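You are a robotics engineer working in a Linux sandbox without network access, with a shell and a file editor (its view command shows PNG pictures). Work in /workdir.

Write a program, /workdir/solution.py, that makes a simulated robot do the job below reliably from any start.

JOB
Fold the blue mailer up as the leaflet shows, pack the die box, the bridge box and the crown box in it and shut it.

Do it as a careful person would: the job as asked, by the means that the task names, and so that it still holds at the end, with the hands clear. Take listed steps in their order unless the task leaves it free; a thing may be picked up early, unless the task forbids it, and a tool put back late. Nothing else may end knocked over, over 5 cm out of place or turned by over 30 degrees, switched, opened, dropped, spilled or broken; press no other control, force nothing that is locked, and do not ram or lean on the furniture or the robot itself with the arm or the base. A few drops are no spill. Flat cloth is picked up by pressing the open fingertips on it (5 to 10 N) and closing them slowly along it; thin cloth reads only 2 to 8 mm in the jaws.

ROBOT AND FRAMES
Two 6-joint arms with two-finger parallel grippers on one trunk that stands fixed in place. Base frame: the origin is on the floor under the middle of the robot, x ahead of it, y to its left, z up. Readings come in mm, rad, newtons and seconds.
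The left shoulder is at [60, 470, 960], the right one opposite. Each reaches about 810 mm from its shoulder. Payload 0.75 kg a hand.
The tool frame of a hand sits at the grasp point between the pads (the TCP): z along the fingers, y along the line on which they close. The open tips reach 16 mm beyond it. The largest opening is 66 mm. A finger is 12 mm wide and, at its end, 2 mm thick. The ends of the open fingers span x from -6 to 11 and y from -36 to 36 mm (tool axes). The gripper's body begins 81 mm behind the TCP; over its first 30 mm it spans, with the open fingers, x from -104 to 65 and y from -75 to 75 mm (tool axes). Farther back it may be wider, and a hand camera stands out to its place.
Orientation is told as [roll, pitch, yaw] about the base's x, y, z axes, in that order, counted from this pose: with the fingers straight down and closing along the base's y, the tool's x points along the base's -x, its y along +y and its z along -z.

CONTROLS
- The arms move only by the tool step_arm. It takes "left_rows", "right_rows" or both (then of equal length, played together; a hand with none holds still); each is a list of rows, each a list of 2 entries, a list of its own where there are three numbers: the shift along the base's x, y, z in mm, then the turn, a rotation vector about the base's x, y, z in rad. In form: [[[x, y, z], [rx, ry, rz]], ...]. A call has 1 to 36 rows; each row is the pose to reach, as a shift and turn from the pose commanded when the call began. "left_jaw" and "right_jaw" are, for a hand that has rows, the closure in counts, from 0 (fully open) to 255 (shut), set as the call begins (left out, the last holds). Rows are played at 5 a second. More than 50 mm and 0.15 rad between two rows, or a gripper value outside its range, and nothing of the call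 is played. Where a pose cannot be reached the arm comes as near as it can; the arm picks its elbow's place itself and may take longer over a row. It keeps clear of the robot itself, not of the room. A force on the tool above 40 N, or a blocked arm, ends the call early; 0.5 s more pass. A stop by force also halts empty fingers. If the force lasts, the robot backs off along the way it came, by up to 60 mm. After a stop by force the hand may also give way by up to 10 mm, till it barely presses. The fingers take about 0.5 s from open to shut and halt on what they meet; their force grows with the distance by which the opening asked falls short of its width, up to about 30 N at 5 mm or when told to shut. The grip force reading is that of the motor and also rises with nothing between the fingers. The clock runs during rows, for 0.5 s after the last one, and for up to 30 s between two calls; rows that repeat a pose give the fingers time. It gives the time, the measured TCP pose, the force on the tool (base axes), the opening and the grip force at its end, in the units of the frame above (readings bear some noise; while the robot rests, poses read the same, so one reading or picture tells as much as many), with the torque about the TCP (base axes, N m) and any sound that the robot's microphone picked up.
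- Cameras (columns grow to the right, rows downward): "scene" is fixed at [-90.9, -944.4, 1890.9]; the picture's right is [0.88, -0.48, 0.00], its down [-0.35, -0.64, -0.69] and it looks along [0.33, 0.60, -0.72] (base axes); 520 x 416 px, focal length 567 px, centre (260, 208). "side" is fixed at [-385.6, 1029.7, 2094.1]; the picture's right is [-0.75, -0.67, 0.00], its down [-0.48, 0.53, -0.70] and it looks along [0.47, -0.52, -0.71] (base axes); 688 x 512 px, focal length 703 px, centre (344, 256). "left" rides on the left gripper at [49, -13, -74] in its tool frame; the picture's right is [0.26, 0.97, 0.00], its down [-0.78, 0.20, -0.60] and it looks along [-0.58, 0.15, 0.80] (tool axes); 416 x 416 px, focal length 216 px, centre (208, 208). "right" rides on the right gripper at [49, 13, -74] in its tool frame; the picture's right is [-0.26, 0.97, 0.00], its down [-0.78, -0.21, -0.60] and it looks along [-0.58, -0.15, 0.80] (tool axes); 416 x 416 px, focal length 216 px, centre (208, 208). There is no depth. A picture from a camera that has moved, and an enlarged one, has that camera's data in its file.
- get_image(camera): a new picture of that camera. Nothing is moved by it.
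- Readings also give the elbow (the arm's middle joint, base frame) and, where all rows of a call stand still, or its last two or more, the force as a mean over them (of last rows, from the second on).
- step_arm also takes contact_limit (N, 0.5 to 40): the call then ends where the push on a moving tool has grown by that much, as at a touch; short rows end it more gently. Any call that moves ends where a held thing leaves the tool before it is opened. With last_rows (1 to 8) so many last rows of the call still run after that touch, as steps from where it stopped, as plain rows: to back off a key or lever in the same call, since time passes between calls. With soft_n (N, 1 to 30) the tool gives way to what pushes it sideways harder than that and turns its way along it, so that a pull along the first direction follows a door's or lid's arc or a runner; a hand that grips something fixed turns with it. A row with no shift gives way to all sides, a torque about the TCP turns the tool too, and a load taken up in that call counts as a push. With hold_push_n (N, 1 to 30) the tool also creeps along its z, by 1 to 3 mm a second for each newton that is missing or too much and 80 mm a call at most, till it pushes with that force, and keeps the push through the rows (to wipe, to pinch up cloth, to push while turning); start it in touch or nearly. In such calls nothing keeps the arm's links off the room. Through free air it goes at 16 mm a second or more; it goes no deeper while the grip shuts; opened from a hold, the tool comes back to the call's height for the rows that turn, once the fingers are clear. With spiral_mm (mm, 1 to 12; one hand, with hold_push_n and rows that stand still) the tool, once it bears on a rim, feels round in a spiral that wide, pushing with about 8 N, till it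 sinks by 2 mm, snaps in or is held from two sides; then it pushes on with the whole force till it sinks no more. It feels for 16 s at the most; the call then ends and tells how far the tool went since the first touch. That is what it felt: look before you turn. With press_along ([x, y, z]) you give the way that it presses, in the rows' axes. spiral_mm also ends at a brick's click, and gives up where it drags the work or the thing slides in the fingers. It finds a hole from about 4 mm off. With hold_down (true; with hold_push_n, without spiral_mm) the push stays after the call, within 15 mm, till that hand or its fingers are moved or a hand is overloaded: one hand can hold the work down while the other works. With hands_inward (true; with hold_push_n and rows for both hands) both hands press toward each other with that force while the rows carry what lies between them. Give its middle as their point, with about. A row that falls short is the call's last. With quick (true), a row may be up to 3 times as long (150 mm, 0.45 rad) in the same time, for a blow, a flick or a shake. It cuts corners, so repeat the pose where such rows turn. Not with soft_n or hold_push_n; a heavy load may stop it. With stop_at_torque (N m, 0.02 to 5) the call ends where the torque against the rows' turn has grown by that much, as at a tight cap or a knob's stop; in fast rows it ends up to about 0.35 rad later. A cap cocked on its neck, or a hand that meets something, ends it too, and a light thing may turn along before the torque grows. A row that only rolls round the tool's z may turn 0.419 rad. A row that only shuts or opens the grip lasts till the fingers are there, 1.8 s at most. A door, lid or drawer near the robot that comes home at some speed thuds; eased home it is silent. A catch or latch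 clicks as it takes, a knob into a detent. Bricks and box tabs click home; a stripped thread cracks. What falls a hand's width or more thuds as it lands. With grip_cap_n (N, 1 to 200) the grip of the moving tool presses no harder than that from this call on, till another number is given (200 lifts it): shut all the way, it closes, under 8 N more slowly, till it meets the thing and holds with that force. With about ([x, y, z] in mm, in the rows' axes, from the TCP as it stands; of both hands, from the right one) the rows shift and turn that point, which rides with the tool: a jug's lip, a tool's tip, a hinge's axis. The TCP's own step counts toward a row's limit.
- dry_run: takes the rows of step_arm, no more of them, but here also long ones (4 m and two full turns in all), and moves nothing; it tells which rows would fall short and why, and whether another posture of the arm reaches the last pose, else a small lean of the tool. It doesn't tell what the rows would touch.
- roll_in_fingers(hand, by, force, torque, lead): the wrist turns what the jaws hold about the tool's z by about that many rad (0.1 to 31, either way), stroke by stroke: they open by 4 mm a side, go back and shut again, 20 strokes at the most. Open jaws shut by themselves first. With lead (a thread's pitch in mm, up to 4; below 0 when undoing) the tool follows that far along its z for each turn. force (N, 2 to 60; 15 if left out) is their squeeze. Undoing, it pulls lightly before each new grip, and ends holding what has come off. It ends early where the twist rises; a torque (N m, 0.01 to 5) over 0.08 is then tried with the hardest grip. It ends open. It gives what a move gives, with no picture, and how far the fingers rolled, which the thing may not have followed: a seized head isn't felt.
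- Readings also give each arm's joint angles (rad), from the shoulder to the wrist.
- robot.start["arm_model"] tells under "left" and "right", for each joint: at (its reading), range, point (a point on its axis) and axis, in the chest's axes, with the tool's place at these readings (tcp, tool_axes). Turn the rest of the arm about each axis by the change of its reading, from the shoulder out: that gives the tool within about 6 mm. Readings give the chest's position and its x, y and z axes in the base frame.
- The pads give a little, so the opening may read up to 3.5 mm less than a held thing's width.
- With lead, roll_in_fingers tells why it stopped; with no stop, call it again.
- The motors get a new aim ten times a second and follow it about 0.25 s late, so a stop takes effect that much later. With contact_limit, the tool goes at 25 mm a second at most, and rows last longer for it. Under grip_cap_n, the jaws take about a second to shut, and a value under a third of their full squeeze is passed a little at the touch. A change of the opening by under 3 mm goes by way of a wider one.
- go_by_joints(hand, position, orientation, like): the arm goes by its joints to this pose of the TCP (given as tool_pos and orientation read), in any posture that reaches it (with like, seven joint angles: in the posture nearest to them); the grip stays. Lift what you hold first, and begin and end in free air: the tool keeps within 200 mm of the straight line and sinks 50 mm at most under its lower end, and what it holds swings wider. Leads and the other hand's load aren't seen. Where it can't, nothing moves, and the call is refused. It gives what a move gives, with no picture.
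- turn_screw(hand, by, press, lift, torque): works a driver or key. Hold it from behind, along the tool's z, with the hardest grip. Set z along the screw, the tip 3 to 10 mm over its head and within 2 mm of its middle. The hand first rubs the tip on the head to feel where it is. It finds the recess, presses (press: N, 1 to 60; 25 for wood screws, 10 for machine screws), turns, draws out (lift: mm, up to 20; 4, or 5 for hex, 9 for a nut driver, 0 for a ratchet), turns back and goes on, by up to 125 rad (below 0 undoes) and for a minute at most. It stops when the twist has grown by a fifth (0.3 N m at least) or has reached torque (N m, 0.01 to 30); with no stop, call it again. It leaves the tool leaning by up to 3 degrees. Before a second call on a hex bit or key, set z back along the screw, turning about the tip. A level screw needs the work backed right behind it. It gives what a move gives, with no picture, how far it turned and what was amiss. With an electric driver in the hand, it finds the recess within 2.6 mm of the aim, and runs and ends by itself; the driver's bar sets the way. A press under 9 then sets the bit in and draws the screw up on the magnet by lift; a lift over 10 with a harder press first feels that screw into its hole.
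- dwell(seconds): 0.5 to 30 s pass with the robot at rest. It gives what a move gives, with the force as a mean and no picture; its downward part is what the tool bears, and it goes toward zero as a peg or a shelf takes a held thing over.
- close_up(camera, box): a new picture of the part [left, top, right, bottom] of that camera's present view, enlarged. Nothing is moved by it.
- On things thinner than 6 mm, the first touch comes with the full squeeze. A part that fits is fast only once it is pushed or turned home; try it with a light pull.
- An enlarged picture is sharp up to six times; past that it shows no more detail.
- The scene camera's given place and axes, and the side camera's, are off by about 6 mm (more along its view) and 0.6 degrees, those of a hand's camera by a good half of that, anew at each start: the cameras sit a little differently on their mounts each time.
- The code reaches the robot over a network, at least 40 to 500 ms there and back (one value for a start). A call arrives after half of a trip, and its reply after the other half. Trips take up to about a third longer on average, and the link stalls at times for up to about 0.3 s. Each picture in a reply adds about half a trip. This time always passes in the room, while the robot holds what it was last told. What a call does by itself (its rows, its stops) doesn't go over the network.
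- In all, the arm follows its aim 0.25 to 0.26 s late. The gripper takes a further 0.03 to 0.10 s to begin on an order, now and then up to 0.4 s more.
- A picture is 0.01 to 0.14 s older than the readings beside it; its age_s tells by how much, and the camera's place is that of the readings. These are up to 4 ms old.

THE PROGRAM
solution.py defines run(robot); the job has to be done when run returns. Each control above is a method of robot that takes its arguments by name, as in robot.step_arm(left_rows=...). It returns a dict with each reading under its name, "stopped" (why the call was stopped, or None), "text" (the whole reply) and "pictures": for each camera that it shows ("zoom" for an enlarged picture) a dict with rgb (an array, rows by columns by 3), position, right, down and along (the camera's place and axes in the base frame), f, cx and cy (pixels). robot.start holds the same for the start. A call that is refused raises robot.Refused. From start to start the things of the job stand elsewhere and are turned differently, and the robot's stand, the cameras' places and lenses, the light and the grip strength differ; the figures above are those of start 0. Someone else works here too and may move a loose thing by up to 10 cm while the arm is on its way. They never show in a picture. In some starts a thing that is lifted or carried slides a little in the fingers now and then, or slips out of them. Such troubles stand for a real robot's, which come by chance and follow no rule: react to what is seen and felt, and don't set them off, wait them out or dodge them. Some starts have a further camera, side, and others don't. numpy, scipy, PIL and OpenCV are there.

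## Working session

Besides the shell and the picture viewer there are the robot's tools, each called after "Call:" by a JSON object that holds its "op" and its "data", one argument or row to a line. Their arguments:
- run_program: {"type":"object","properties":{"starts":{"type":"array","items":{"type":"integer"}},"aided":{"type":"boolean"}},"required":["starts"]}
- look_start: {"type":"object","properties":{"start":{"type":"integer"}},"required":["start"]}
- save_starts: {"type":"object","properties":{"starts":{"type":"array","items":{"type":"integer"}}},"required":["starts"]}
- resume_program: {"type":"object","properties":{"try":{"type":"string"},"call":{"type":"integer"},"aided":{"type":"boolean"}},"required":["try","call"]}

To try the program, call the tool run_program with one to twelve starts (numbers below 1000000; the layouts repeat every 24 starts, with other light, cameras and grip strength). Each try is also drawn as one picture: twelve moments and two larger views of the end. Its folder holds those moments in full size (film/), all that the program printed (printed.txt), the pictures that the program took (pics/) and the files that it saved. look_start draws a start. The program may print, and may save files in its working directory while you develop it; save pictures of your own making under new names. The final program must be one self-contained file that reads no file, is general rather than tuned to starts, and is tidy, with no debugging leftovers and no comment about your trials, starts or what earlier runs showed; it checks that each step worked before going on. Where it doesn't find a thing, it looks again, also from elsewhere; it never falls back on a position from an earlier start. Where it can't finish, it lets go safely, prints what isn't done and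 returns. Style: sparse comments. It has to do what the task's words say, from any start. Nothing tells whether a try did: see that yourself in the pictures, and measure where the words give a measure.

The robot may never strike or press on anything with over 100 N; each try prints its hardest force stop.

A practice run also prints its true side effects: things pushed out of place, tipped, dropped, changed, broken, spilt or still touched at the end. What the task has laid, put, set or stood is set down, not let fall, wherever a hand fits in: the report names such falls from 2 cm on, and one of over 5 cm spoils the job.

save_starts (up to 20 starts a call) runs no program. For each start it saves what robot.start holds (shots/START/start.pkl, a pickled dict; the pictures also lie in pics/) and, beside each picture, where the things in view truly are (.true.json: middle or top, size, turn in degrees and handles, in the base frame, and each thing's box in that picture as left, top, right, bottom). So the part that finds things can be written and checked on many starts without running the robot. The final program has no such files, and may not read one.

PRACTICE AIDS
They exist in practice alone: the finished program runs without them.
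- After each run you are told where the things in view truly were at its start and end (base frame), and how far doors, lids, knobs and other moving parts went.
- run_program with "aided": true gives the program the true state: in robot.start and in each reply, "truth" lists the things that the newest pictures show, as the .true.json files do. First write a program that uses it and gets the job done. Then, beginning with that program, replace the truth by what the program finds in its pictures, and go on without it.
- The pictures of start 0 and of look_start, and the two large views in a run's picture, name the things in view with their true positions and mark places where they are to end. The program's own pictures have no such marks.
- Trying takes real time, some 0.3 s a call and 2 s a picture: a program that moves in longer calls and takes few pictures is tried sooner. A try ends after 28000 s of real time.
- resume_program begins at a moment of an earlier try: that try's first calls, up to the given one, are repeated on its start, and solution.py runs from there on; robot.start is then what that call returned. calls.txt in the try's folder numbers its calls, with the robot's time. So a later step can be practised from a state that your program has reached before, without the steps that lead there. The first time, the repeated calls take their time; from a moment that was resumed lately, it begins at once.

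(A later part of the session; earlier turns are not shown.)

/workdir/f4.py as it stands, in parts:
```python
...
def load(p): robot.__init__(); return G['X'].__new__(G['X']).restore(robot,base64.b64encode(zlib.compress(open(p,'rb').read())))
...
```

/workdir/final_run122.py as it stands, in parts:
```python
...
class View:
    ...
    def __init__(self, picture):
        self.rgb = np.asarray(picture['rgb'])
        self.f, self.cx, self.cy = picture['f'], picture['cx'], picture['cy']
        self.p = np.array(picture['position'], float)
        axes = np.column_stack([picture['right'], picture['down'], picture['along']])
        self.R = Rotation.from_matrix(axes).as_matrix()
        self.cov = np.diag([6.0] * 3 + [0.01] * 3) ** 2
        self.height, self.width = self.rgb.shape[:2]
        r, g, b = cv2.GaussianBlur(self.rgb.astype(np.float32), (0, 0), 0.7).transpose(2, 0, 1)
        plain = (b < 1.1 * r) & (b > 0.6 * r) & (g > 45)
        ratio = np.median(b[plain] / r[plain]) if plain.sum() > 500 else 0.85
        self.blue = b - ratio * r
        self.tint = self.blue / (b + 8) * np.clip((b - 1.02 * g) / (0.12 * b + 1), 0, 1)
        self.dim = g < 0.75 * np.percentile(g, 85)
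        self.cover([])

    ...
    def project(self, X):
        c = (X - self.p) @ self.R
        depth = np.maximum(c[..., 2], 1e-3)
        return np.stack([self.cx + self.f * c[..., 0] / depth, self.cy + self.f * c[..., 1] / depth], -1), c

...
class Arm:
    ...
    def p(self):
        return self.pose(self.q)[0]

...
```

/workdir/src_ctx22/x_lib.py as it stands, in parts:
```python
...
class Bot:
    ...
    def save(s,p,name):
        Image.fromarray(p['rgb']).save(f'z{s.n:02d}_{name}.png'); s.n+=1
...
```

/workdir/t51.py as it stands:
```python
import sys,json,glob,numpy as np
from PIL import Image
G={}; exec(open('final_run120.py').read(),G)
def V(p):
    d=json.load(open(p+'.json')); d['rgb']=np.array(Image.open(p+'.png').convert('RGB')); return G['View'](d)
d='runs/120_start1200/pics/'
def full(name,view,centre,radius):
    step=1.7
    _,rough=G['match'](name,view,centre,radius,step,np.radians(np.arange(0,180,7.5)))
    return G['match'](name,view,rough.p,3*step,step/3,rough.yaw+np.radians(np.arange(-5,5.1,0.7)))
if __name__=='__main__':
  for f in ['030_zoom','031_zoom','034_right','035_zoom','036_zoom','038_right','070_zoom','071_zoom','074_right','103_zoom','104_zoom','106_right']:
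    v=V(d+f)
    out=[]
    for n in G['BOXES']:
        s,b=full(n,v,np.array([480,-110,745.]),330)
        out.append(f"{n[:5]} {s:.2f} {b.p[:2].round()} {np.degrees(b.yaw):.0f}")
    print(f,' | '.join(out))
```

```bash
cd /workdir; ls runs/122_start2404/film; cat > t57.py <<'EOF'
from t51 import *
import os,cv2
def crop(f,c,rad,size=330):
    v=V(f[:-4]); px,cc=v.project(np.array(c,float)); h=rad*v.f/cc[2]
    return np.array(Image.fromarray(v.rgb).crop((px[0]-h,px[1]-h,px[0]+h,px[1]+h)).resize((size,size),Image.LANCZOS))
run=sys.argv[1]
ims=[]
for r in sorted(glob.glob(f'runs/{run}_start*')):
    P=sorted(glob.glob(r+'/pics/*left.png'),key=lambda p:int(os.path.basename(p).split('_')[0]))
    im=crop(P[-1],(360,125,780),135); cv2.putText(im,r[-4:],(5,22),0,0.7,(255,255,0),2); ims.append(im)
while len(ims)%4: ims.append(ims[0]*0)
Image.fromarray(np.vstack([np.hstack(ims[i:i+4]) for i in range(0,len(ims),4)])).save('m.png')
ims=[]
for s in sys.argv[2:]:
    r=f'runs/{run}_start{s}'
    P=sorted(glob.glob(r+'/pics/*right.png'),key=lambda p:int(os.path.basename(p).split('_')[0]))
    def over(p):
        d=json.load(open(p[:-4]+'.json')); q=np.array(d['position']); return np.hypot(q[0]-360,q[1]-30)<75 and q[2]<960
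    Q=[p for p in P if over(p)]
    im=np.array(Image.open(Q[-1]).convert('RGB')); cv2.putText(im,s,(5,22),0,0.7,(255,255,0),2); ims.append(im)
if ims: Image.fromarray(np.hstack(ims)).save('o.png')
EOF
python t57.py 122 2404 2408 2410
```

```text
00_0s.png
01_25s.png
02_69s.png
03_112s.png
04_158s.png
05_226s.png
06_353s.png
07_494s.png
08_652s.png
09_768s.png
10_900s.png
11_1001s.png
```

View /workdir/m.png

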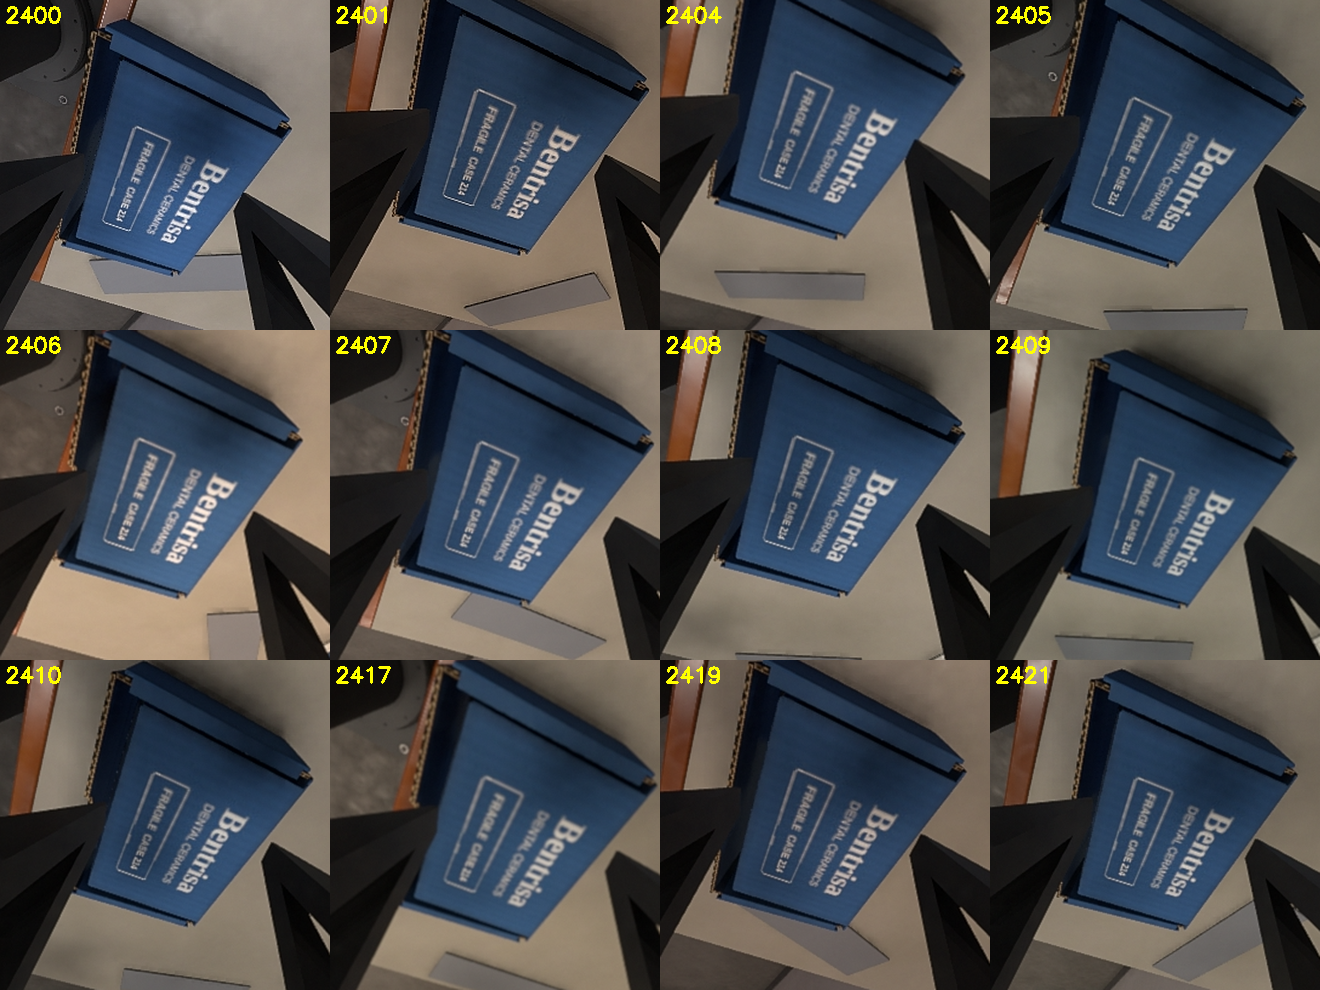

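View /workdir/o.png

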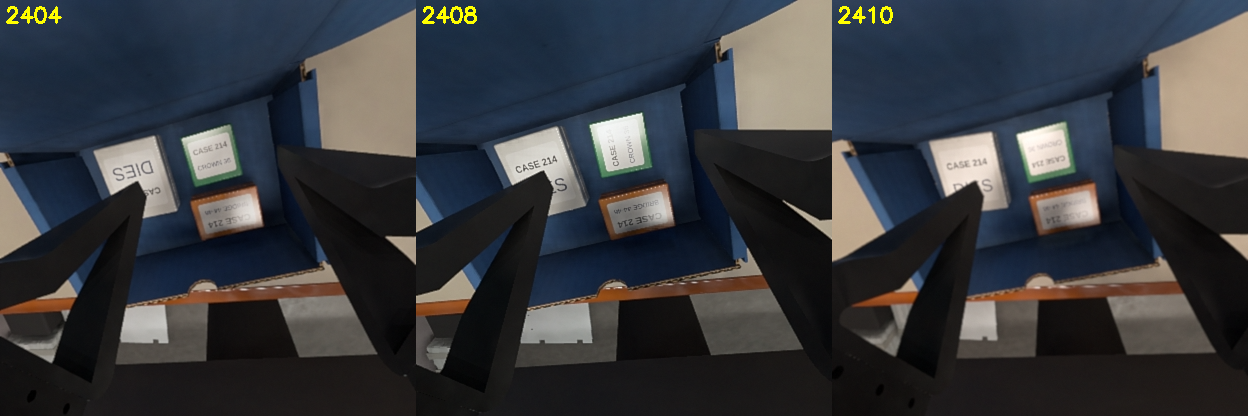

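```bash
cd /workdir; cmp solution.py final_run122.py && echo same; grep -nE "open\(|truth|pickle|\.save|imwrite|TODO|debug|glimpse|spotted|peek" solution.py | head; grep -nE "^import|^from|print\(|Refused" solution.py | cut -c1-150; grep -nE "#" solution.py | cut -c1-150
```

```text
same
1445:    def reopen(self, arm):
1:import collections
2:import contextlib
3:import copy
4:import functools
5:import itertools
7:import cv2
8:import numpy as np
9:from scipy.optimize import least_squares
10:from scipy.spatial.distance import cdist
11:from scipy.spatial.transform import Rotation
645:        except self.robot.Refused as refusal:
1944:            print(f'the {name} was not packed: {trouble}')
2098:                print('the fingertip has ridden up onto the board')
2379:        print(name)
2387:            print(f'could not {name}: {trouble}')
2427:        print('not done: ' + ', '.join(left) if left else 'the mailer is folded, packed and shut')
2436:        print(f'giving up: {trouble}')
49:# ---------------------------------------------------------------- the mailer
50:# Mailer axes: u toward the lid, v to the left, w up from the card's middle plane.
209:# ---------------------------------------------------------------- seeing the mailer
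413:    # Pictures tell angles only to some degrees, so small departures from what was expected count for little.
468:# ---------------------------------------------------------------- the arms
486:# The hand's body as blocks (low and high corner), from the fingertips: slide rail, both cameras, wrist.
739:# ---------------------------------------------------------------- calibration
818:# ---------------------------------------------------------------- looking
937:# ---------------------------------------------------------------- the other things
938:# name: size, the patch that marks its top, and how that stands out, from the logarithms of red, green and blue
1030:# ---------------------------------------------------------------- reaching
1267:# ---------------------------------------------------------------- folding
1507:        # A lid that is not down is wedged between the fingers, and comes free only the way it went in.
1738:                # The inner fingertip has to bear the load, with the outer one just touching the table.
1748:            # Either the outer fingertip stood on the card, or the inner one too far out.
1755:        # Jaws that are asked for little more cannot drag the inner fingertip far onto the panel.
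1793:# ---------------------------------------------------------------- packing
1794:# Staggered, so that the fingers round one box miss the others, and clear of where the wings and the tuck flap go.
1959:# ---------------------------------------------------------------- the board
1960:# Places on the table are complex numbers here.
2118:        middle = self.floor('board', np.average(places, 0, (10, 9, 9)))  # a little toward the die box, the longest
2172:# ---------------------------------------------------------------- the job
```

Call:
{"op": "run_program", "data": {
  "starts": [3602,3603,3611,3612,3613,3614,3615,3616,3618,3620,3622,3623]
}}

```text
start 3602: the program ran to its end; ended at 1099 s after 638 calls; force stops 0; side effects: none; picture: runs/123_start3602/film.png
truly, at the start (base frame, mm): blue mailer middle [359.0, 93.0, 741.0], turned -118.0 degrees; die box middle [530.0, -238.0, 755.0], turned -118.0 degrees; blue mailer inside top [363.0, 91.0, 743.0], turned -118.0 degrees; bridge box middle [460.0, -191.0, 754.0], turned -124.0 degrees; crown box middle [393.0, -147.0, 754.0], turned -130.0 degrees; dispatch board middle [464.0, -194.0, 742.0], turned -124.0 degrees; blue mailer right lid wing middle [468.0, -79.0, 741.0], turned to 0.0 degrees (shut 90.0, open 0.0); blue mailer right front ear middle [230.0, 37.0, 741.0], turned to -0.0 degrees (shut 90.0, open 0.0); blue mailer front wall middle [281.0, 134.0, 741.0], turned to 0.0 degrees (shut 90.0, open 0.0); blue mailer right outer wall middle [303.0, -14.0, 741.0], turned to -0.0 degrees (shut 90.0, open 0.0); blue mailer right wall top middle [286.0, -46.0, 741.0], turned to 0.0 degrees (shut 90.0, open 0.0); blue mailer right back ear middle [385.0, -46.0, 741.0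], turned to 0.0 degrees (shut 90.0, open 0.0); blue mailer right inner wall middle [269.0, -77.0, 741.0], turned to 0.0 degrees (shut 90.0, open 0.0); blue mailer back wall middle [438.0, 51.0, 741.0], turned to -0.0 degrees (shut 90.0, open 0.0); blue mailer left front ear middle [334.0, 231.0, 741.0], turned to -0.0 degrees (shut 90.0, open 0.0); blue mailer left outer wall middle [416.0, 200.0, 741.0], turned to -0.0 degrees (shut 90.0, open 0.0)
truly, at the end (base frame, mm): blue mailer middle [355.0, 121.0, 741.0], turned -82.0 degrees; die box middle [368.0, 157.0, 753.0], turned 98.0 degrees; blue mailer inside top [359.0, 122.0, 743.0], turned -82.0 degrees; bridge box middle [335.0, 89.0, 752.0], turned -82.0 degrees; crown box middle [381.0, 95.0, 752.0], turned -81.0 degrees; folded teal shirt middle [479.0, 593.0, 769.0], turned -89.0 degrees; folded teal shirt middle [486.0, 596.0, 749.0], turned -91.0 degrees; dispatch board middle [461.0, -216.0, 742.0], turned -118.0 degrees; blue mailer left wall top middle [343.0, 206.0, 807.0], turned to 86.7 degrees (shut 90.0, open 0.0); blue mailer left back ear middle [378.0, 211.0, 775.0], turned to 89.4 degrees (shut 90.0, open 0.0); blue mailer left outer wall middle [343.0, 209.0, 774.0], turned to 89.5 degrees (shut 90.0, open 0.0); blue mailer left inner wall middle [344.0, 202.0, 775.0], turned to 92.7 degrees (shut 90.0, open 0.0); blue mailer left lid wing middle [354.0, 199.0, 780.0], turned to 90.8 degrees (shut 90.0, open 0.0); blue mailer left front ear middle [309.0, 201.0, 775.0], turned to 89.4 degrees (shut 90.0, open 0.0); blue mailer lid middle [364.0, 123.0, 804.0], turned to 98.5 degrees (shut 90.0, open 0.0)
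truly, parts that move: blue mailer right lid wing turns from 90 (shut) to 0 (open) degrees: 0 at the start, 0 to 168.4 on the way, 89.1 at the end; blue mailer right front ear turns from 90 (shut) to 0 (open) degrees: -0 at the start, -134.6 to 158.8 on the way, 89.4 at the end; blue mailer front wall turns from 90 (shut) to 0 (open) degrees: 0 at the start, 0 to 89 on the way, 83.9 at the end; blue mailer right outer wall turns from 90 (shut) to 0 (open) degrees: -0 at the start, -1.7 to 90.4 on the way, 89.5 at the end; blue mailer right wall top turns from 90 (shut) to 0 (open) degrees: 0 at the start, -0.9 to 89.9 on the way, 87.6 at the end; blue mailer right back ear turns from 90 (shut) to 0 (open) degrees: 0 at the start, -0.7 to 165.7 on the way, 89.4 at the end; blue mailer right inner wall turns from 90 (shut) to 0 (open) degrees: 0 at the start, 0 to 109.7 on the way, 91.7 at the end; blue mailer back wall turns from 90 (shut) to 0 (open) degrees: -0 at the start, -0.5 to 89.2 on the way, 83.9 at the end
push the board aside
raise the left back ear
could not raise the left back ear: a move was cut short: stopped in row 10 (left hand): the held thing left the tool; the commanded pose is now the measured one
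raise the left back ear
could not raise the left back ear: a move was cut short: stopped in row 10 (left hand): the held thing left the tool; the commanded pose is now the measured one
fold the left back ear
bring the blank into place
raise the left inner wall
raise the left inner wall
raise the front wall
raise the front wall
raise the front wall
fold the front wall
fold the left front ear
prop the front wall on its right ear
move the blank between the hands
fold the back wall
take the back wall into the right hand
fold the left outer wall
stand the back wall up
fold the left wall top
lock the left side
press the left side home
let go of the mailer
steady the mailer from the left
fold the right back ear
fold the right front ear
fold the right side
draw the mailer to the right hand
lock the right side
press the right side home
let go of the mailer
pack the die box
pack the bridge box
pack the crown box
bring the mailer into place for the lid
steady the mailer from the left
fold the tuck flap
fold the right wing
let go of the mailer
steady the mailer from the right
fold the left wing
let go of the mailer
shut the lid
press the lid home
the mailer is folded, packed and shut

start 3603: the program ran to its end; ended at 1238 s after 742 calls; force stops 0; side effects: none; picture: runs/123_start3603/film.png
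truly, at the start (base frame, mm): blue mailer middle [399.0, 325.0, 741.0], turned -66.0 degrees; die box middle [606.0, -81.0, 755.0], turned -102.0 degrees; blue mailer inside top [403.0, 327.0, 743.0], turned -66.0 degrees; bridge box middle [525.0, -55.0, 754.0], turned -108.0 degrees; crown box middle [449.0, -31.0, 754.0], turned -114.0 degrees; blue mailer back wall middle [481.0, 361.0, 741.0], turned to -0.0 degrees (shut 90.0, open 0.0); blue mailer left back ear middle [435.0, 461.0, 741.0], turned to 0.0 degrees (shut 90.0, open 0.0); blue mailer left outer wall middle [351.0, 436.0, 741.0], turned to -0.0 degrees (shut 90.0, open 0.0); blue mailer lid middle [561.0, 396.0, 741.0], turned to -0.0 degrees (shut 90.0, open 0.0); blue mailer right back ear middle [524.0, 259.0, 741.0], turned to 0.0 degrees (shut 90.0, open 0.0); blue mailer left lid wing middle [521.0, 488.0, 741.0], turned to 0.0 degrees (shut 90.0, open 0.0); blue mailer left wall top middle [336.0, 469.0, 741.0], turned to 0.0 degrees (shut 90.0, open 0.0); blue mailer front wall middle [318.0, 290.0, 741.0], turned to 0.0 degrees (shut 90.0, open 0.0); blue mailer right outer wall middle [448.0, 214.0, 741.0], turned to -0.0 degrees (shut 90.0, open 0.0); blue mailer left front ear middle [275.0, 391.0, 741.0], turned to -0.0 degrees (shut 90.0, open 0.0); blue mailer right lid wing middle [602.0, 303.0, 741.0], turned to 0.0 degrees (shut 90.0, open 0.0)
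truly, at the end (base frame, mm): blue mailer middle [359.0, 123.0, 741.0], turned -84.0 degrees; die box middle [371.0, 163.0, 753.0], turned -91.0 degrees; blue mailer inside top [363.0, 123.0, 743.0], turned -84.0 degrees; bridge box middle [337.0, 92.0, 752.0], turned 96.0 degrees; crown box middle [381.0, 98.0, 752.0], turned -84.0 degrees; folded teal shirt middle [529.0, 743.0, 769.0], turned -89.0 degrees; folded teal shirt middle [536.0, 746.0, 749.0], turned -91.0 degrees; blue mailer left wall top middle [350.0, 208.0, 807.0], turned to 86.8 degrees (shut 90.0, open 0.0); blue mailer left outer wall middle [350.0, 211.0, 774.0], turned to 89.5 degrees (shut 90.0, open 0.0); blue mailer left back ear middle [385.0, 211.0, 775.0], turned to 89.4 degrees (shut 90.0, open 0.0); blue mailer left inner wall middle [351.0, 204.0, 775.0], turned to 92.6 degrees (shut 90.0, open 0.0); blue mailer left front ear middle [316.0, 204.0, 775.0], turned to 89.4 degrees (shut 90.0, open 0.0); blue mailer left lid wing middle [360.0, 200.0, 780.0], turned to 90.8 degrees (shut 90.0, open 0.0); blue mailer lid middle [367.0, 124.0, 804.0], turned to 98.4 degrees (shut 90.0, open 0.0)
truly, parts that move: blue mailer back wall turns from 90 (shut) to 0 (open) degrees: -0 at the start, -0.4 to 89.7 on the way, 84 at the end; blue mailer left back ear turns from 90 (shut) to 0 (open) degrees: 0 at the start, 0 to 104 on the way, 89.4 at the end; blue mailer left outer wall turns from 90 (shut) to 0 (open) degrees: -0 at the start, -0.1 to 90.9 on the way, 89.5 at the end; blue mailer lid turns from 90 (shut) to 0 (open) degrees: -0 at the start, -10.3 to 98.4 on the way, 98.4 at the end; blue mailer right back ear turns from 90 (shut) to 0 (open) degrees: 0 at the start, 0 to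 172 on the way, 89.4 at the end; blue mailer left lid wing turns from 90 (shut) to 0 (open) degrees: 0 at the start, 0 to 172 on the way, 90.8 at the end; blue mailer left wall top turns from 90 (shut) to 0 (open) degrees: 0 at the start, -1.4 to 89.1 on the way, 86.8 at the end; blue mailer front wall turns from 90 (shut) to 0 (open) degrees: 0 at the start, 0 to 88.4 on the way, 84.1 at the end
push the board aside
push the board aside
push the board aside
raise the left back ear
fold the left back ear
bring the blank into place
raise the left inner wall
raise the left inner wall
raise the front wall
raise the front wall
fold the front wall
fold the left front ear
prop the front wall on its right ear
move the blank between the hands
fold the back wall
take the back wall into the right hand
fold the left outer wall
stand the back wall up
fold the left wall top
lock the left side
press the left side home
let go of the mailer
steady the mailer from the left
fold the right back ear
fold the right front ear
fold the right side
draw the mailer to the right hand
lock the right side
press the right side home
let go of the mailer
pack the die box
pack the bridge box
pack the crown box
bring the mailer into place for the lid
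steady the mailer from the left
fold the tuck flap
fold the right wing
let go of the mailer
steady the mailer from the right
fold the left wing
let go of the mailer
shut the lid
press the lid home
push the board back
push the board back
push the board back
the mailer is folded, packed and shut

start 3611: the program ran to its end; ended at 1083 s after 635 calls; force stops 1, the hardest at 40 N; side effects: none; picture: runs/123_start3611/film.png
truly, at the start (base frame, mm): blue mailer middle [357.0, 98.0, 741.0], turned -108.0 degrees; die box middle [601.0, -196.0, 755.0], turned -76.0 degrees; blue mailer inside top [360.0, 96.0, 743.0], turned -108.0 degrees; bridge box middle [516.0, -207.0, 754.0], turned -83.0 degrees; crown box middle [437.0, -217.0, 754.0], turned -89.0 degrees; blue mailer front wall middle [272.0, 125.0, 741.0], turned to 0.0 degrees (shut 90.0, open 0.0); blue mailer back wall middle [442.0, 71.0, 741.0], turned to -0.0 degrees (shut 90.0, open 0.0); blue mailer right outer wall middle [320.0, -18.0, 741.0], turned to -0.0 degrees (shut 90.0, open 0.0); blue mailer right front ear middle [240.0, 19.0, 741.0], turned to -0.0 degrees (shut 90.0, open 0.0); blue mailer right back ear middle [407.0, -34.0, 741.0], turned to 0.0 degrees (shut 90.0, open 0.0); blue mailer right wall top middle [309.0, -52.0, 741.0], turned to 0.0 degrees (shut 90.0, open 0.0); blue mailer left outer wall middle [393.0, 213.0, 741.0], turned to -0.0 degrees (shut 90.0, open 0.0); blue mailer left front ear middle [306.0, 229.0, 741.0], turned to -0.0 degrees (shut 90.0, open 0.0); blue mailer left back ear middle [473.0, 176.0, 741.0], turned to 0.0 degrees (shut 90.0, open 0.0); blue mailer right inner wall middle [298.0, -85.0, 741.0], turned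 to 0.0 degrees (shut 90.0, open 0.0); blue mailer left wall top middle [404.0, 247.0, 741.0], turned to 0.0 degrees (shut 90.0, open 0.0)
truly, at the end (base frame, mm): blue mailer middle [350.0, 125.0, 741.0], turned -81.0 degrees; die box middle [361.0, 167.0, 753.0], turned -83.0 degrees; blue mailer inside top [354.0, 126.0, 743.0], turned -81.0 degrees; bridge box middle [330.0, 91.0, 752.0], turned -82.0 degrees; crown box middle [377.0, 104.0, 752.0], turned -83.0 degrees; folded teal shirt middle [479.0, 643.0, 769.0], turned -89.0 degrees; folded teal shirt middle [486.0, 646.0, 749.0], turned -91.0 degrees; dispatch board middle [521.0, -206.0, 742.0], turned -82.0 degrees; blue mailer left wall top middle [337.0, 210.0, 807.0], turned to 86.3 degrees (shut 90.0, open 0.0); blue mailer left back ear middle [371.0, 215.0, 775.0], turned to 89.4 degrees (shut 90.0, open 0.0); blue mailer left outer wall middle [336.0, 213.0, 774.0], turned to 89.5 degrees (shut 90.0, open 0.0); blue mailer left inner wall middle [338.0, 206.0, 775.0], turned to 93.1 degrees (shut 90.0, open 0.0); blue mailer left lid wing middle [347.0, 203.0, 780.0], turned to 90.2 degrees (shut 90.0, open 0.0); blue mailer left front ear middle [303.0, 204.0, 775.0], turned to 89.4 degrees (shut 90.0, open 0.0); blue mailer lid middle [358.0, 127.0, 804.0], turned to 98.5 degrees (shut 90.0, open 0.0)
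truly, parts that move: blue mailer front wall turns from 90 (shut) to 0 (open) degrees: 0 at the start, 0 to 88.5 on the way, 84.1 at the end; blue mailer back wall turns from 90 (shut) to 0 (open) degrees: -0 at the start, -0.1 to 87.9 on the way, 83.9 at the end; blue mailer right outer wall turns from 90 (shut) to 0 (open) degrees: -0 at the start, -1.5 to 90.8 on the way, 89.5 at the end; blue mailer right front ear turns from 90 (shut) to 0 (open) degrees: -0 at the start, -135 to 156.8 on the way, 89.4 at the end; blue mailer right back ear turns from 90 (shut) to 0 (open) degrees: 0 at the start, -2.7 to 169.4 on the way, 89.4 at the end; blue mailer right wall top turns from 90 (shut) to 0 (open) degrees: 0 at the start, -0.9 to 90.2 on the way, 88.3 at the end; blue mailer left outer wall turns from 90 (shut) to 0 (open) degrees: -0 at the start, -0.2 to 90.7 on the way, 89.5 at the end; blue mailer left front ear turns from 90 (shut) to 0 (open) degrees: -0 at the start, -0.9 to 155.8 on the way, 89.4 at the end
raise the left back ear
fold the left back ear
bring the blank into place
raise the left inner wall
raise the left inner wall
could not raise the left inner wall: a move was cut short: stopped in row 2 (left hand): the force on the tool passed its limit at 40 N (the readings are from after the stop); the commanded pose is now the measured one
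raise the left inner wall
raise the front wall
fold the front wall
fold the left front ear
prop the front wall on its right ear
move the blank between the hands
fold the back wall
take the back wall into the right hand
fold the left outer wall
stand the back wall up
fold the left wall top
lock the left side
press the left side home
let go of the mailer
steady the mailer from the left
fold the right back ear
fold the right front ear
fold the right side
draw the mailer to the right hand
lock the right side
lock the right side
lock the right side
press the right side home
let go of the mailer
pack the die box
pack the bridge box
pack the crown box
bring the mailer into place for the lid
steady the mailer from the left
fold the tuck flap
fold the right wing
let go of the mailer
steady the mailer from the right
fold the left wing
let go of the mailer
shut the lid
press the lid home
the mailer is folded, packed and shut

start 3612: the program ran to its end; ended at 1219 s after 708 calls; force stops 0; side effects: none; picture: runs/123_start3612/film.png
truly, at the start (base frame, mm): blue mailer middle [376.0, 167.0, 741.0], turned -129.0 degrees; die box middle [616.0, -218.0, 755.0], turned -98.0 degrees; blue mailer inside top [380.0, 165.0, 743.0], turned -129.0 degrees; bridge box middle [534.0, -197.0, 754.0], turned -104.0 degrees; crown box middle [456.0, -178.0, 754.0], turned -110.0 degrees; blue mailer front wall middle [308.0, 223.0, 741.0], turned to 0.0 degrees (shut 90.0, open 0.0); blue mailer back wall middle [446.0, 111.0, 741.0], turned to -0.0 degrees (shut 90.0, open 0.0); blue mailer left outer wall middle [453.0, 261.0, 741.0], turned to -0.0 degrees (shut 90.0, open 0.0); blue mailer right outer wall middle [300.0, 73.0, 741.0], turned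 to -0.0 degrees (shut 90.0, open 0.0); blue mailer left front ear middle [378.0, 308.0, 741.0], turned to -0.0 degrees (shut 90.0, open 0.0); blue mailer left back ear middle [514.0, 197.0, 741.0], turned to 0.0 degrees (shut 90.0, open 0.0); blue mailer right front ear middle [239.0, 137.0, 741.0], turned to -0.0 degrees (shut 90.0, open 0.0); blue mailer right back ear middle [375.0, 26.0, 741.0], turned to 0.0 degrees (shut 90.0, open 0.0); blue mailer left wall top middle [475.0, 289.0, 741.0], turned to 0.0 degrees (shut 90.0, open 0.0); blue mailer right wall top middle [278.0, 45.0, 741.0], turned to -0.0 degrees (shut 90.0, open 0.0); blue mailer lid middle [514.0, 56.0, 741.0], turned to -0.0 degrees (shut 90.0, open 0.0)
truly, at the end (base frame, mm): blue mailer middle [350.0, 125.0, 741.0], turned -83.0 degrees; die box middle [363.0, 163.0, 753.0], turned -82.0 degrees; blue mailer inside top [354.0, 126.0, 743.0], turned -83.0 degrees; bridge box middle [332.0, 92.0, 752.0], turned -84.0 degrees; crown box middle [377.0, 101.0, 752.0], turned -83.0 degrees; folded teal shirt middle [479.0, 643.0, 769.0], turned -89.0 degrees; folded teal shirt middle [486.0, 646.0, 749.0], turned -91.0 degrees; dispatch board middle [539.0, -198.0, 742.0], turned -104.0 degrees; blue mailer left wall top middle [340.0, 210.0, 807.0], turned to 87.1 degrees (shut 90.0, open 0.0); blue mailer left back ear middle [374.0, 214.0, 775.0], turned to 89.4 degrees (shut 90.0, open 0.0); blue mailer left outer wall middle [339.0, 213.0, 774.0], turned to 89.5 degrees (shut 90.0, open 0.0); blue mailer left inner wall middle [340.0, 206.0, 775.0], turned to 92.3 degrees (shut 90.0, open 0.0); blue mailer left lid wing middle [350.0, 202.0, 780.0], turned to 90.8 degrees (shut 90.0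, open 0.0); blue mailer left front ear middle [305.0, 205.0, 775.0], turned to 89.4 degrees (shut 90.0, open 0.0); blue mailer lid middle [359.0, 126.0, 804.0], turned to 98.6 degrees (shut 90.0, open 0.0)
truly, parts that move: blue mailer front wall turns from 90 (shut) to 0 (open) degrees: 0 at the start, 0 to 88.7 on the way, 83.8 at the end; blue mailer back wall turns from 90 (shut) to 0 (open) degrees: -0 at the start, -0.3 to 88.6 on the way, 83.8 at the end; blue mailer left outer wall turns from 90 (shut) to 0 (open) degrees: -0 at the start, -0.1 to 90.5 on the way, 89.5 at the end; blue mailer right outer wall turns from 90 (shut) to 0 (open) degrees: -0 at the start, -2.8 to 90.5 on the way, 89.5 at the end; blue mailer left front ear turns from 90 (shut) to 0 (open) degrees: -0 at the start, -1 to 157.6 on the way, 89.4 at the end; blue mailer left back ear turns from 90 (shut) to 0 (open) degrees: 0 at the start, 0 to 92 on the way, 89.4 at the end; blue mailer right front ear turns from 90 (shut) to 0 (open) degrees: -0 at the start, -134.7 to 156.8 on the way, 89.4 at the end; blue mailer right back ear turns from 90 (shut) to 0 (open) degrees: 0 at the start, 0 to 166.8 on the way, 89.4 at the end
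raise the left back ear
raise the left back ear
fold the left back ear
bring the blank into place
raise the left inner wall
raise the left inner wall
raise the front wall
raise the front wall
raise the front wall
raise the front wall
raise the front wall
raise the front wall
bring the blank into place
fold the front wall
fold the left front ear
prop the front wall on its right ear
move the blank between the hands
fold the back wall
take the back wall into the right hand
fold the left outer wall
stand the back wall up
fold the left wall top
lock the left side
press the left side home
let go of the mailer
steady the mailer from the left
fold the right back ear
fold the right front ear
fold the right side
draw the mailer to the right hand
lock the right side
press the right side home
let go of the mailer
pack the die box
pack the bridge box
pack the crown box
bring the mailer into place for the lid
steady the mailer from the left
fold the tuck flap
fold the right wing
let go of the mailer
steady the mailer from the right
fold the left wing
let go of the mailer
shut the lid
press the lid home
the mailer is folded, packed and shut

start 3613: the program ran to its end; ended at 1146 s after 638 calls; force stops 1, the hardest at 40 N; side effects: none; picture: runs/123_start3613/film.png
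truly, at the start (base frame, mm): blue mailer middle [358.0, 154.0, 741.0], turned -71.0 degrees; die box middle [534.0, -37.0, 755.0], turned 20.0 degrees; blue mailer inside top [361.0, 155.0, 743.0], turned -71.0 degrees; bridge box middle [555.0, -119.0, 754.0], turned 14.0 degrees; crown box middle [574.0, -197.0, 754.0], turned 8.0 degrees; blue mailer right inner wall middle [419.0, -28.0, 741.0], turned to 0.0 degrees (shut 90.0, open 0.0); blue mailer right front ear middle [310.0, 22.0, 741.0], turned to -0.0 degrees (shut 90.0, open 0.0); blue mailer right wall top middle [408.0, 6.0, 741.0], turned to 0.0 degrees (shut 90.0, open 0.0); blue mailer right outer wall middle [396.0, 40.0, 741.0], turned to -0.0 degrees (shut 90.0, open 0.0); blue mailer front wall middle [274.0, 126.0, 741.0], turned to 0.0 degrees (shut 90.0, open 0.0); dispatch board middle [553.0, -114.0, 742.0], turned 14.0 degrees; blue mailer left front ear middle [240.0, 231.0, 741.0], turned to -0.0 degrees (shut 90.0, open 0.0); blue mailer right back ear middle [476.0, 78.0, 741.0], turned to 0.0 degrees (shut 90.0, open 0.0); blue mailer left outer wall middle [319.0, 269.0, 741.0], turned to -0.0 degrees (shut 90.0, open 0.0); blue mailer back wall middle [442.0, 183.0, 741.0], turned to -0.0 degrees (shut 90.0, open 0.0); blue mailer left wall top middle [308.0, 303.0, 741.0], turned to 0.0 degrees (shut 90.0, open 0.0)
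truly, at the end (base frame, mm): blue mailer middle [364.0, 121.0, 741.0], turned -84.0 degrees; die box middle [378.0, 159.0, 753.0], turned -84.0 degrees; bridge box middle [341.0, 87.0, 752.0], turned -84.0 degrees; crown box middle [388.0, 96.0, 752.0], turned 6.0 degrees; folded teal shirt middle [479.0, 643.0, 769.0], turned -89.0 degrees; folded teal shirt middle [486.0, 646.0, 749.0], turned -91.0 degrees; blue mailer left wall top middle [354.0, 206.0, 807.0], turned to 87.2 degrees (shut 90.0, open 0.0); blue mailer left back ear middle [389.0, 210.0, 775.0], turned to 89.4 degrees (shut 90.0, open 0.0); blue mailer left outer wall middle [354.0, 209.0, 774.0], turned to 89.5 degrees (shut 90.0, open 0.0); blue mailer left inner wall middle [355.0, 202.0, 775.0], turned to 92.2 degrees (shut 90.0, open 0.0); blue mailer left lid wing middle [365.0, 199.0, 780.0], turned to 90.7 degrees (shut 90.0, open 0.0); blue mailer left front ear middle [320.0, 202.0, 775.0], turned to 89.4 degrees (shut 90.0, open 0.0); dispatch board middle [570.0, -139.0, 742.0], turned 10.0 degrees; blue mailer lid middle [373.0, 122.0, 804.0], turned to 98.6 degrees (shut 90.0, open 0.0)
truly, parts that move: blue mailer right inner wall turns from 90 (shut) to 0 (open) degrees: 0 at the start, 0 to 109.4 on the way, 92.5 at the end; blue mailer right front ear turns from 90 (shut) to 0 (open) degrees: -0 at the start, -134.5 to 159.5 on the way, 89.4 at the end; blue mailer right wall top turns from 90 (shut) to 0 (open) degrees: 0 at the start, -0.7 to 89.6 on the way, 86.9 at the end; blue mailer right outer wall turns from 90 (shut) to 0 (open) degrees: -0 at the start, -1.7 to 90.8 on the way, 89.5 at the end; blue mailer front wall turns from 90 (shut) to 0 (open) degrees: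 0 at the start, 0 to 88.1 on the way, 83.8 at the end; blue mailer left front ear turns from 90 (shut) to 0 (open) degrees: -0 at the start, -1.1 to 156.1 on the way, 89.4 at the end; blue mailer right back ear turns from 90 (shut) to 0 (open) degrees: 0 at the start, -3.7 to 170.1 on the way, 89.4 at the end; blue mailer left outer wall turns from 90 (shut) to 0 (open) degrees: -0 at the start, -0.2 to 90.6 on the way, 89.5 at the end
push the board aside
raise the left back ear
fold the left back ear
bring the blank into place
raise the left inner wall
raise the left inner wall
raise the front wall
fold the front wall
fold the left front ear
prop the front wall on its right ear
move the blank between the hands
fold the back wall
take the back wall into the right hand
fold the left outer wall
stand the back wall up
fold the left wall top
lock the left side
press the left side home
let go of the mailer
steady the mailer from the left
fold the right back ear
fold the right front ear
fold the right side
could not fold the right side: a move was cut short: stopped in row 4 (right hand): the force on the tool passed its limit at 40 N (the readings are from after the stop); the commanded pose is now the measured one
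fold the right side
draw the mailer to the right hand
lock the right side
could not lock the right side: a move was cut short: stopped in row 4 (right hand): the held thing left the tool; the commanded pose is now the measured one
lock the right side
lock the right side
press the right side home
let go of the mailer
pack the die box
pack the bridge box
pack the crown box
bring the mailer into place for the lid
steady the mailer from the left
fold the tuck flap
fold the right wing
let go of the mailer
steady the mailer from the right
fold the left wing
let go of the mailer
shut the lid
press the lid home
the mailer is folded, packed and shut

start 3614: the program ran to its end; ended at 1063 s after 655 calls; force stops 0; side effects: none; picture: runs/123_start3614/film.png
truly, at the start (base frame, mm): blue mailer middle [377.0, 189.0, 741.0], turned -99.0 degrees; die box middle [394.0, -116.0, 755.0], turned 88.0 degrees; blue mailer inside top [381.0, 188.0, 743.0], turned -99.0 degrees; bridge box middle [478.0, -128.0, 754.0], turned 81.0 degrees; crown box middle [557.0, -139.0, 754.0], turned 75.0 degrees; blue mailer left outer wall middle [397.0, 308.0, 741.0], turned to -0.0 degrees (shut 90.0, open 0.0); blue mailer back wall middle [466.0, 175.0, 741.0], turned to -0.0 degrees (shut 90.0, open 0.0); blue mailer left back ear middle [481.0, 283.0, 741.0], turned to 0.0 degrees (shut 90.0, open 0.0); blue mailer left wall top middle [402.0, 344.0, 741.0], turned to 0.0 degrees (shut 90.0, open 0.0); blue mailer front wall middle [290.0, 203.0, 741.0], turned to -0.0 degrees (shut 90.0, open 0.0); blue mailer left front ear middle [308.0, 311.0, 741.0], turned to -0.0 degrees (shut 90.0, open 0.0); blue mailer right inner wall middle [347.0, -1.0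, 741.0], turned to 0.0 degrees (shut 90.0, open 0.0); blue mailer left inner wall middle [408.0, 378.0, 741.0], turned to 0.0 degrees (shut 90.0, open 0.0); dispatch board middle [473.0, -127.0, 742.0], turned 82.0 degrees; blue mailer right wall top middle [353.0, 34.0, 741.0], turned to 0.0 degrees (shut 90.0, open 0.0); blue mailer left lid wing middle [568.0, 260.0, 741.0], turned to 0.0 degrees (shut 90.0, open 0.0)
truly, at the end (base frame, mm): blue mailer middle [358.0, 125.0, 741.0], turned -84.0 degrees; die box middle [372.0, 160.0, 753.0], turned -85.0 degrees; blue mailer inside top [362.0, 126.0, 743.0], turned -84.0 degrees; bridge box middle [338.0, 92.0, 752.0], turned 95.0 degrees; crown box middle [382.0, 99.0, 752.0], turned 96.0 degrees; folded teal shirt middle [528.0, 643.0, 769.0], turned -89.0 degrees; folded teal shirt middle [535.0, 646.0, 749.0], turned -91.0 degrees; dispatch board middle [469.0, -123.0, 742.0], turned 90.0 degrees; blue mailer left wall top middle [349.0, 210.0, 807.0], turned to 86.1 degrees (shut 90.0, open 0.0); blue mailer left outer wall middle [349.0, 213.0, 774.0], turned to 89.5 degrees (shut 90.0, open 0.0); blue mailer left back ear middle [383.0, 214.0, 775.0], turned to 89.4 degrees (shut 90.0, open 0.0); blue mailer left inner wall middle [349.0, 206.0, 775.0], turned to 93.2 degrees (shut 90.0, open 0.0); blue mailer left lid wing middle [359.0, 202.0, 780.0], turned to 90.6 degrees (shut 90.0, open 0.0); blue mailer left front ear middle [314.0, 206.0, 775.0], turned to 89.4 degrees (shut 90.0, open 0.0); blue mailer lid middle [366.0, 126.0, 804.0], turned to 98.3 degrees (shut 90.0, open 0.0)
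truly, parts that move: blue mailer left outer wall turns from 90 (shut) to 0 (open) degrees: -0 at the start, -0.1 to 90.7 on the way, 89.5 at the end; blue mailer back wall turns from 90 (shut) to 0 (open) degrees: -0 at the start, -0.1 to 89.7 on the way, 84.1 at the end; blue mailer left back ear turns from 90 (shut) to 0 (open) degrees: 0 at the start, 0 to 99 on the way, 89.4 at the end; blue mailer left wall top turns from 90 (shut) to 0 (open) degrees: 0 at the start, -0.8 to 89.1 on the way, 86.1 at the end; blue mailer front wall turns from 90 (shut) to 0 (open) degrees: -0 at the start, -0.1 to 89.1 on the way, 84.1 at the end; blue mailer left front ear turns from 90 (shut) to 0 (open) degrees: -0 at the start, -0.9 to 156.4 on the way, 89.4 at the end; blue mailer right inner wall turns from 90 (shut) to 0 (open) degrees: 0 at the start, 0 to 110.1 on the way, 89.2 at the end; blue mailer left inner wall turns from 90 (shut) to 0 (open) degrees: 0 at the start, 0 to 109.8 on the way, 93.2 at the end
push the board aside
raise the left back ear
fold the left back ear
bring the blank into place
raise the left inner wall
raise the left inner wall
raise the front wall
fold the front wall
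raise the front wall
fold the front wall
fold the left front ear
bring the blank into place
prop the front wall on its right ear
move the blank between the hands
fold the back wall
take the back wall into the right hand
fold the left outer wall
stand the back wall up
fold the left wall top
lock the left side
press the left side home
let go of the mailer
steady the mailer from the left
fold the right back ear
fold the right front ear
fold the right side
draw the mailer to the right hand
lock the right side
press the right side home
let go of the mailer
pack the die box
pack the bridge box
pack the crown box
bring the mailer into place for the lid
steady the mailer from the left
fold the tuck flap
fold the right wing
let go of the mailer
steady the mailer from the right
fold the left wing
let go of the mailer
shut the lid
shut the lid
press the lid home
push the board back
the mailer is folded, packed and shut

start 3615: the program ran to its end; ended at 1562 s after 947 calls; force stops 1, the hardest at 40 N; side effects: none; picture: runs/123_start3615/film.png
truly, at the start (base frame, mm): blue mailer middle [378.0, 191.0, 741.0], turned -88.0 degrees; die box middle [287.0, -122.0, 755.0], turned 85.0 degrees; blue mailer inside top [382.0, 191.0, 743.0], turned -88.0 degrees; bridge box middle [370.0, -139.0, 754.0], turned 79.0 degrees; crown box middle [448.0, -154.0, 754.0], turned 73.0 degrees; dispatch board middle [365.0, -138.0, 742.0], turned 79.0 degrees; blue mailer right inner wall middle [385.0, -1.0, 741.0], turned to 0.0 degrees (shut 90.0, open 0.0); blue mailer right wall top middle [383.0, 34.0, 741.0], turned to 0.0 degrees (shut 90.0, open 0.0); blue mailer front wall middle [290.0, 188.0, 741.0], turned to 0.0 degrees (shut 90.0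, open 0.0); blue mailer left outer wall middle [374.0, 312.0, 741.0], turned to -0.0 degrees (shut 90.0, open 0.0); blue mailer left front ear middle [287.0, 298.0, 741.0], turned to -0.0 degrees (shut 90.0, open 0.0); blue mailer back wall middle [467.0, 194.0, 741.0], turned to -0.0 degrees (shut 90.0, open 0.0); blue mailer right outer wall middle [382.0, 70.0, 741.0], turned to -0.0 degrees (shut 90.0, open 0.0); blue mailer right front ear middle [294.0, 78.0, 741.0], turned to -0.0 degrees (shut 90.0, open 0.0); blue mailer left wall top middle [373.0, 347.0, 741.0], turned to 0.0 degrees (shut 90.0, open 0.0); blue mailer left back ear middle [462.0, 303.0, 741.0], turned to 0.0 degrees (shut 90.0, open 0.0)
truly, at the end (base frame, mm): blue mailer middle [355.0, 118.0, 741.0], turned -82.0 degrees; die box middle [368.0, 156.0, 753.0], turned -84.0 degrees; blue mailer inside top [359.0, 119.0, 743.0], turned -82.0 degrees; bridge box middle [330.0, 85.0, 752.0], turned 96.0 degrees; crown box middle [381.0, 92.0, 752.0], turned 97.0 degrees; folded teal shirt middle [478.0, 693.0, 769.0], turned -89.0 degrees; folded teal shirt middle [485.0, 696.0, 749.0], turned -91.0 degrees; dispatch board middle [343.0, -138.0, 742.0], turned 90.0 degrees; blue mailer left wall top middle [344.0, 203.0, 807.0], turned to 86.3 degrees (shut 90.0, open 0.0); blue mailer left back ear middle [378.0, 207.0, 775.0], turned to 89.4 degrees (shut 90.0, open 0.0); blue mailer left outer wall middle [343.0, 206.0, 774.0], turned to 89.5 degrees (shut 90.0, open 0.0); blue mailer left inner wall middle [344.0, 199.0, 775.0], turned to 93.0 degrees (shut 90.0, open 0.0); blue mailer left lid wing middle [354.0, 195.0, 780.0], turned to 91.0 degrees (shut 90.0, open 0.0); blue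 mailer left front ear middle [309.0, 198.0, 775.0], turned to 89.4 degrees (shut 90.0, open 0.0); blue mailer lid middle [363.0, 119.0, 804.0], turned to 98.3 degrees (shut 90.0, open 0.0)
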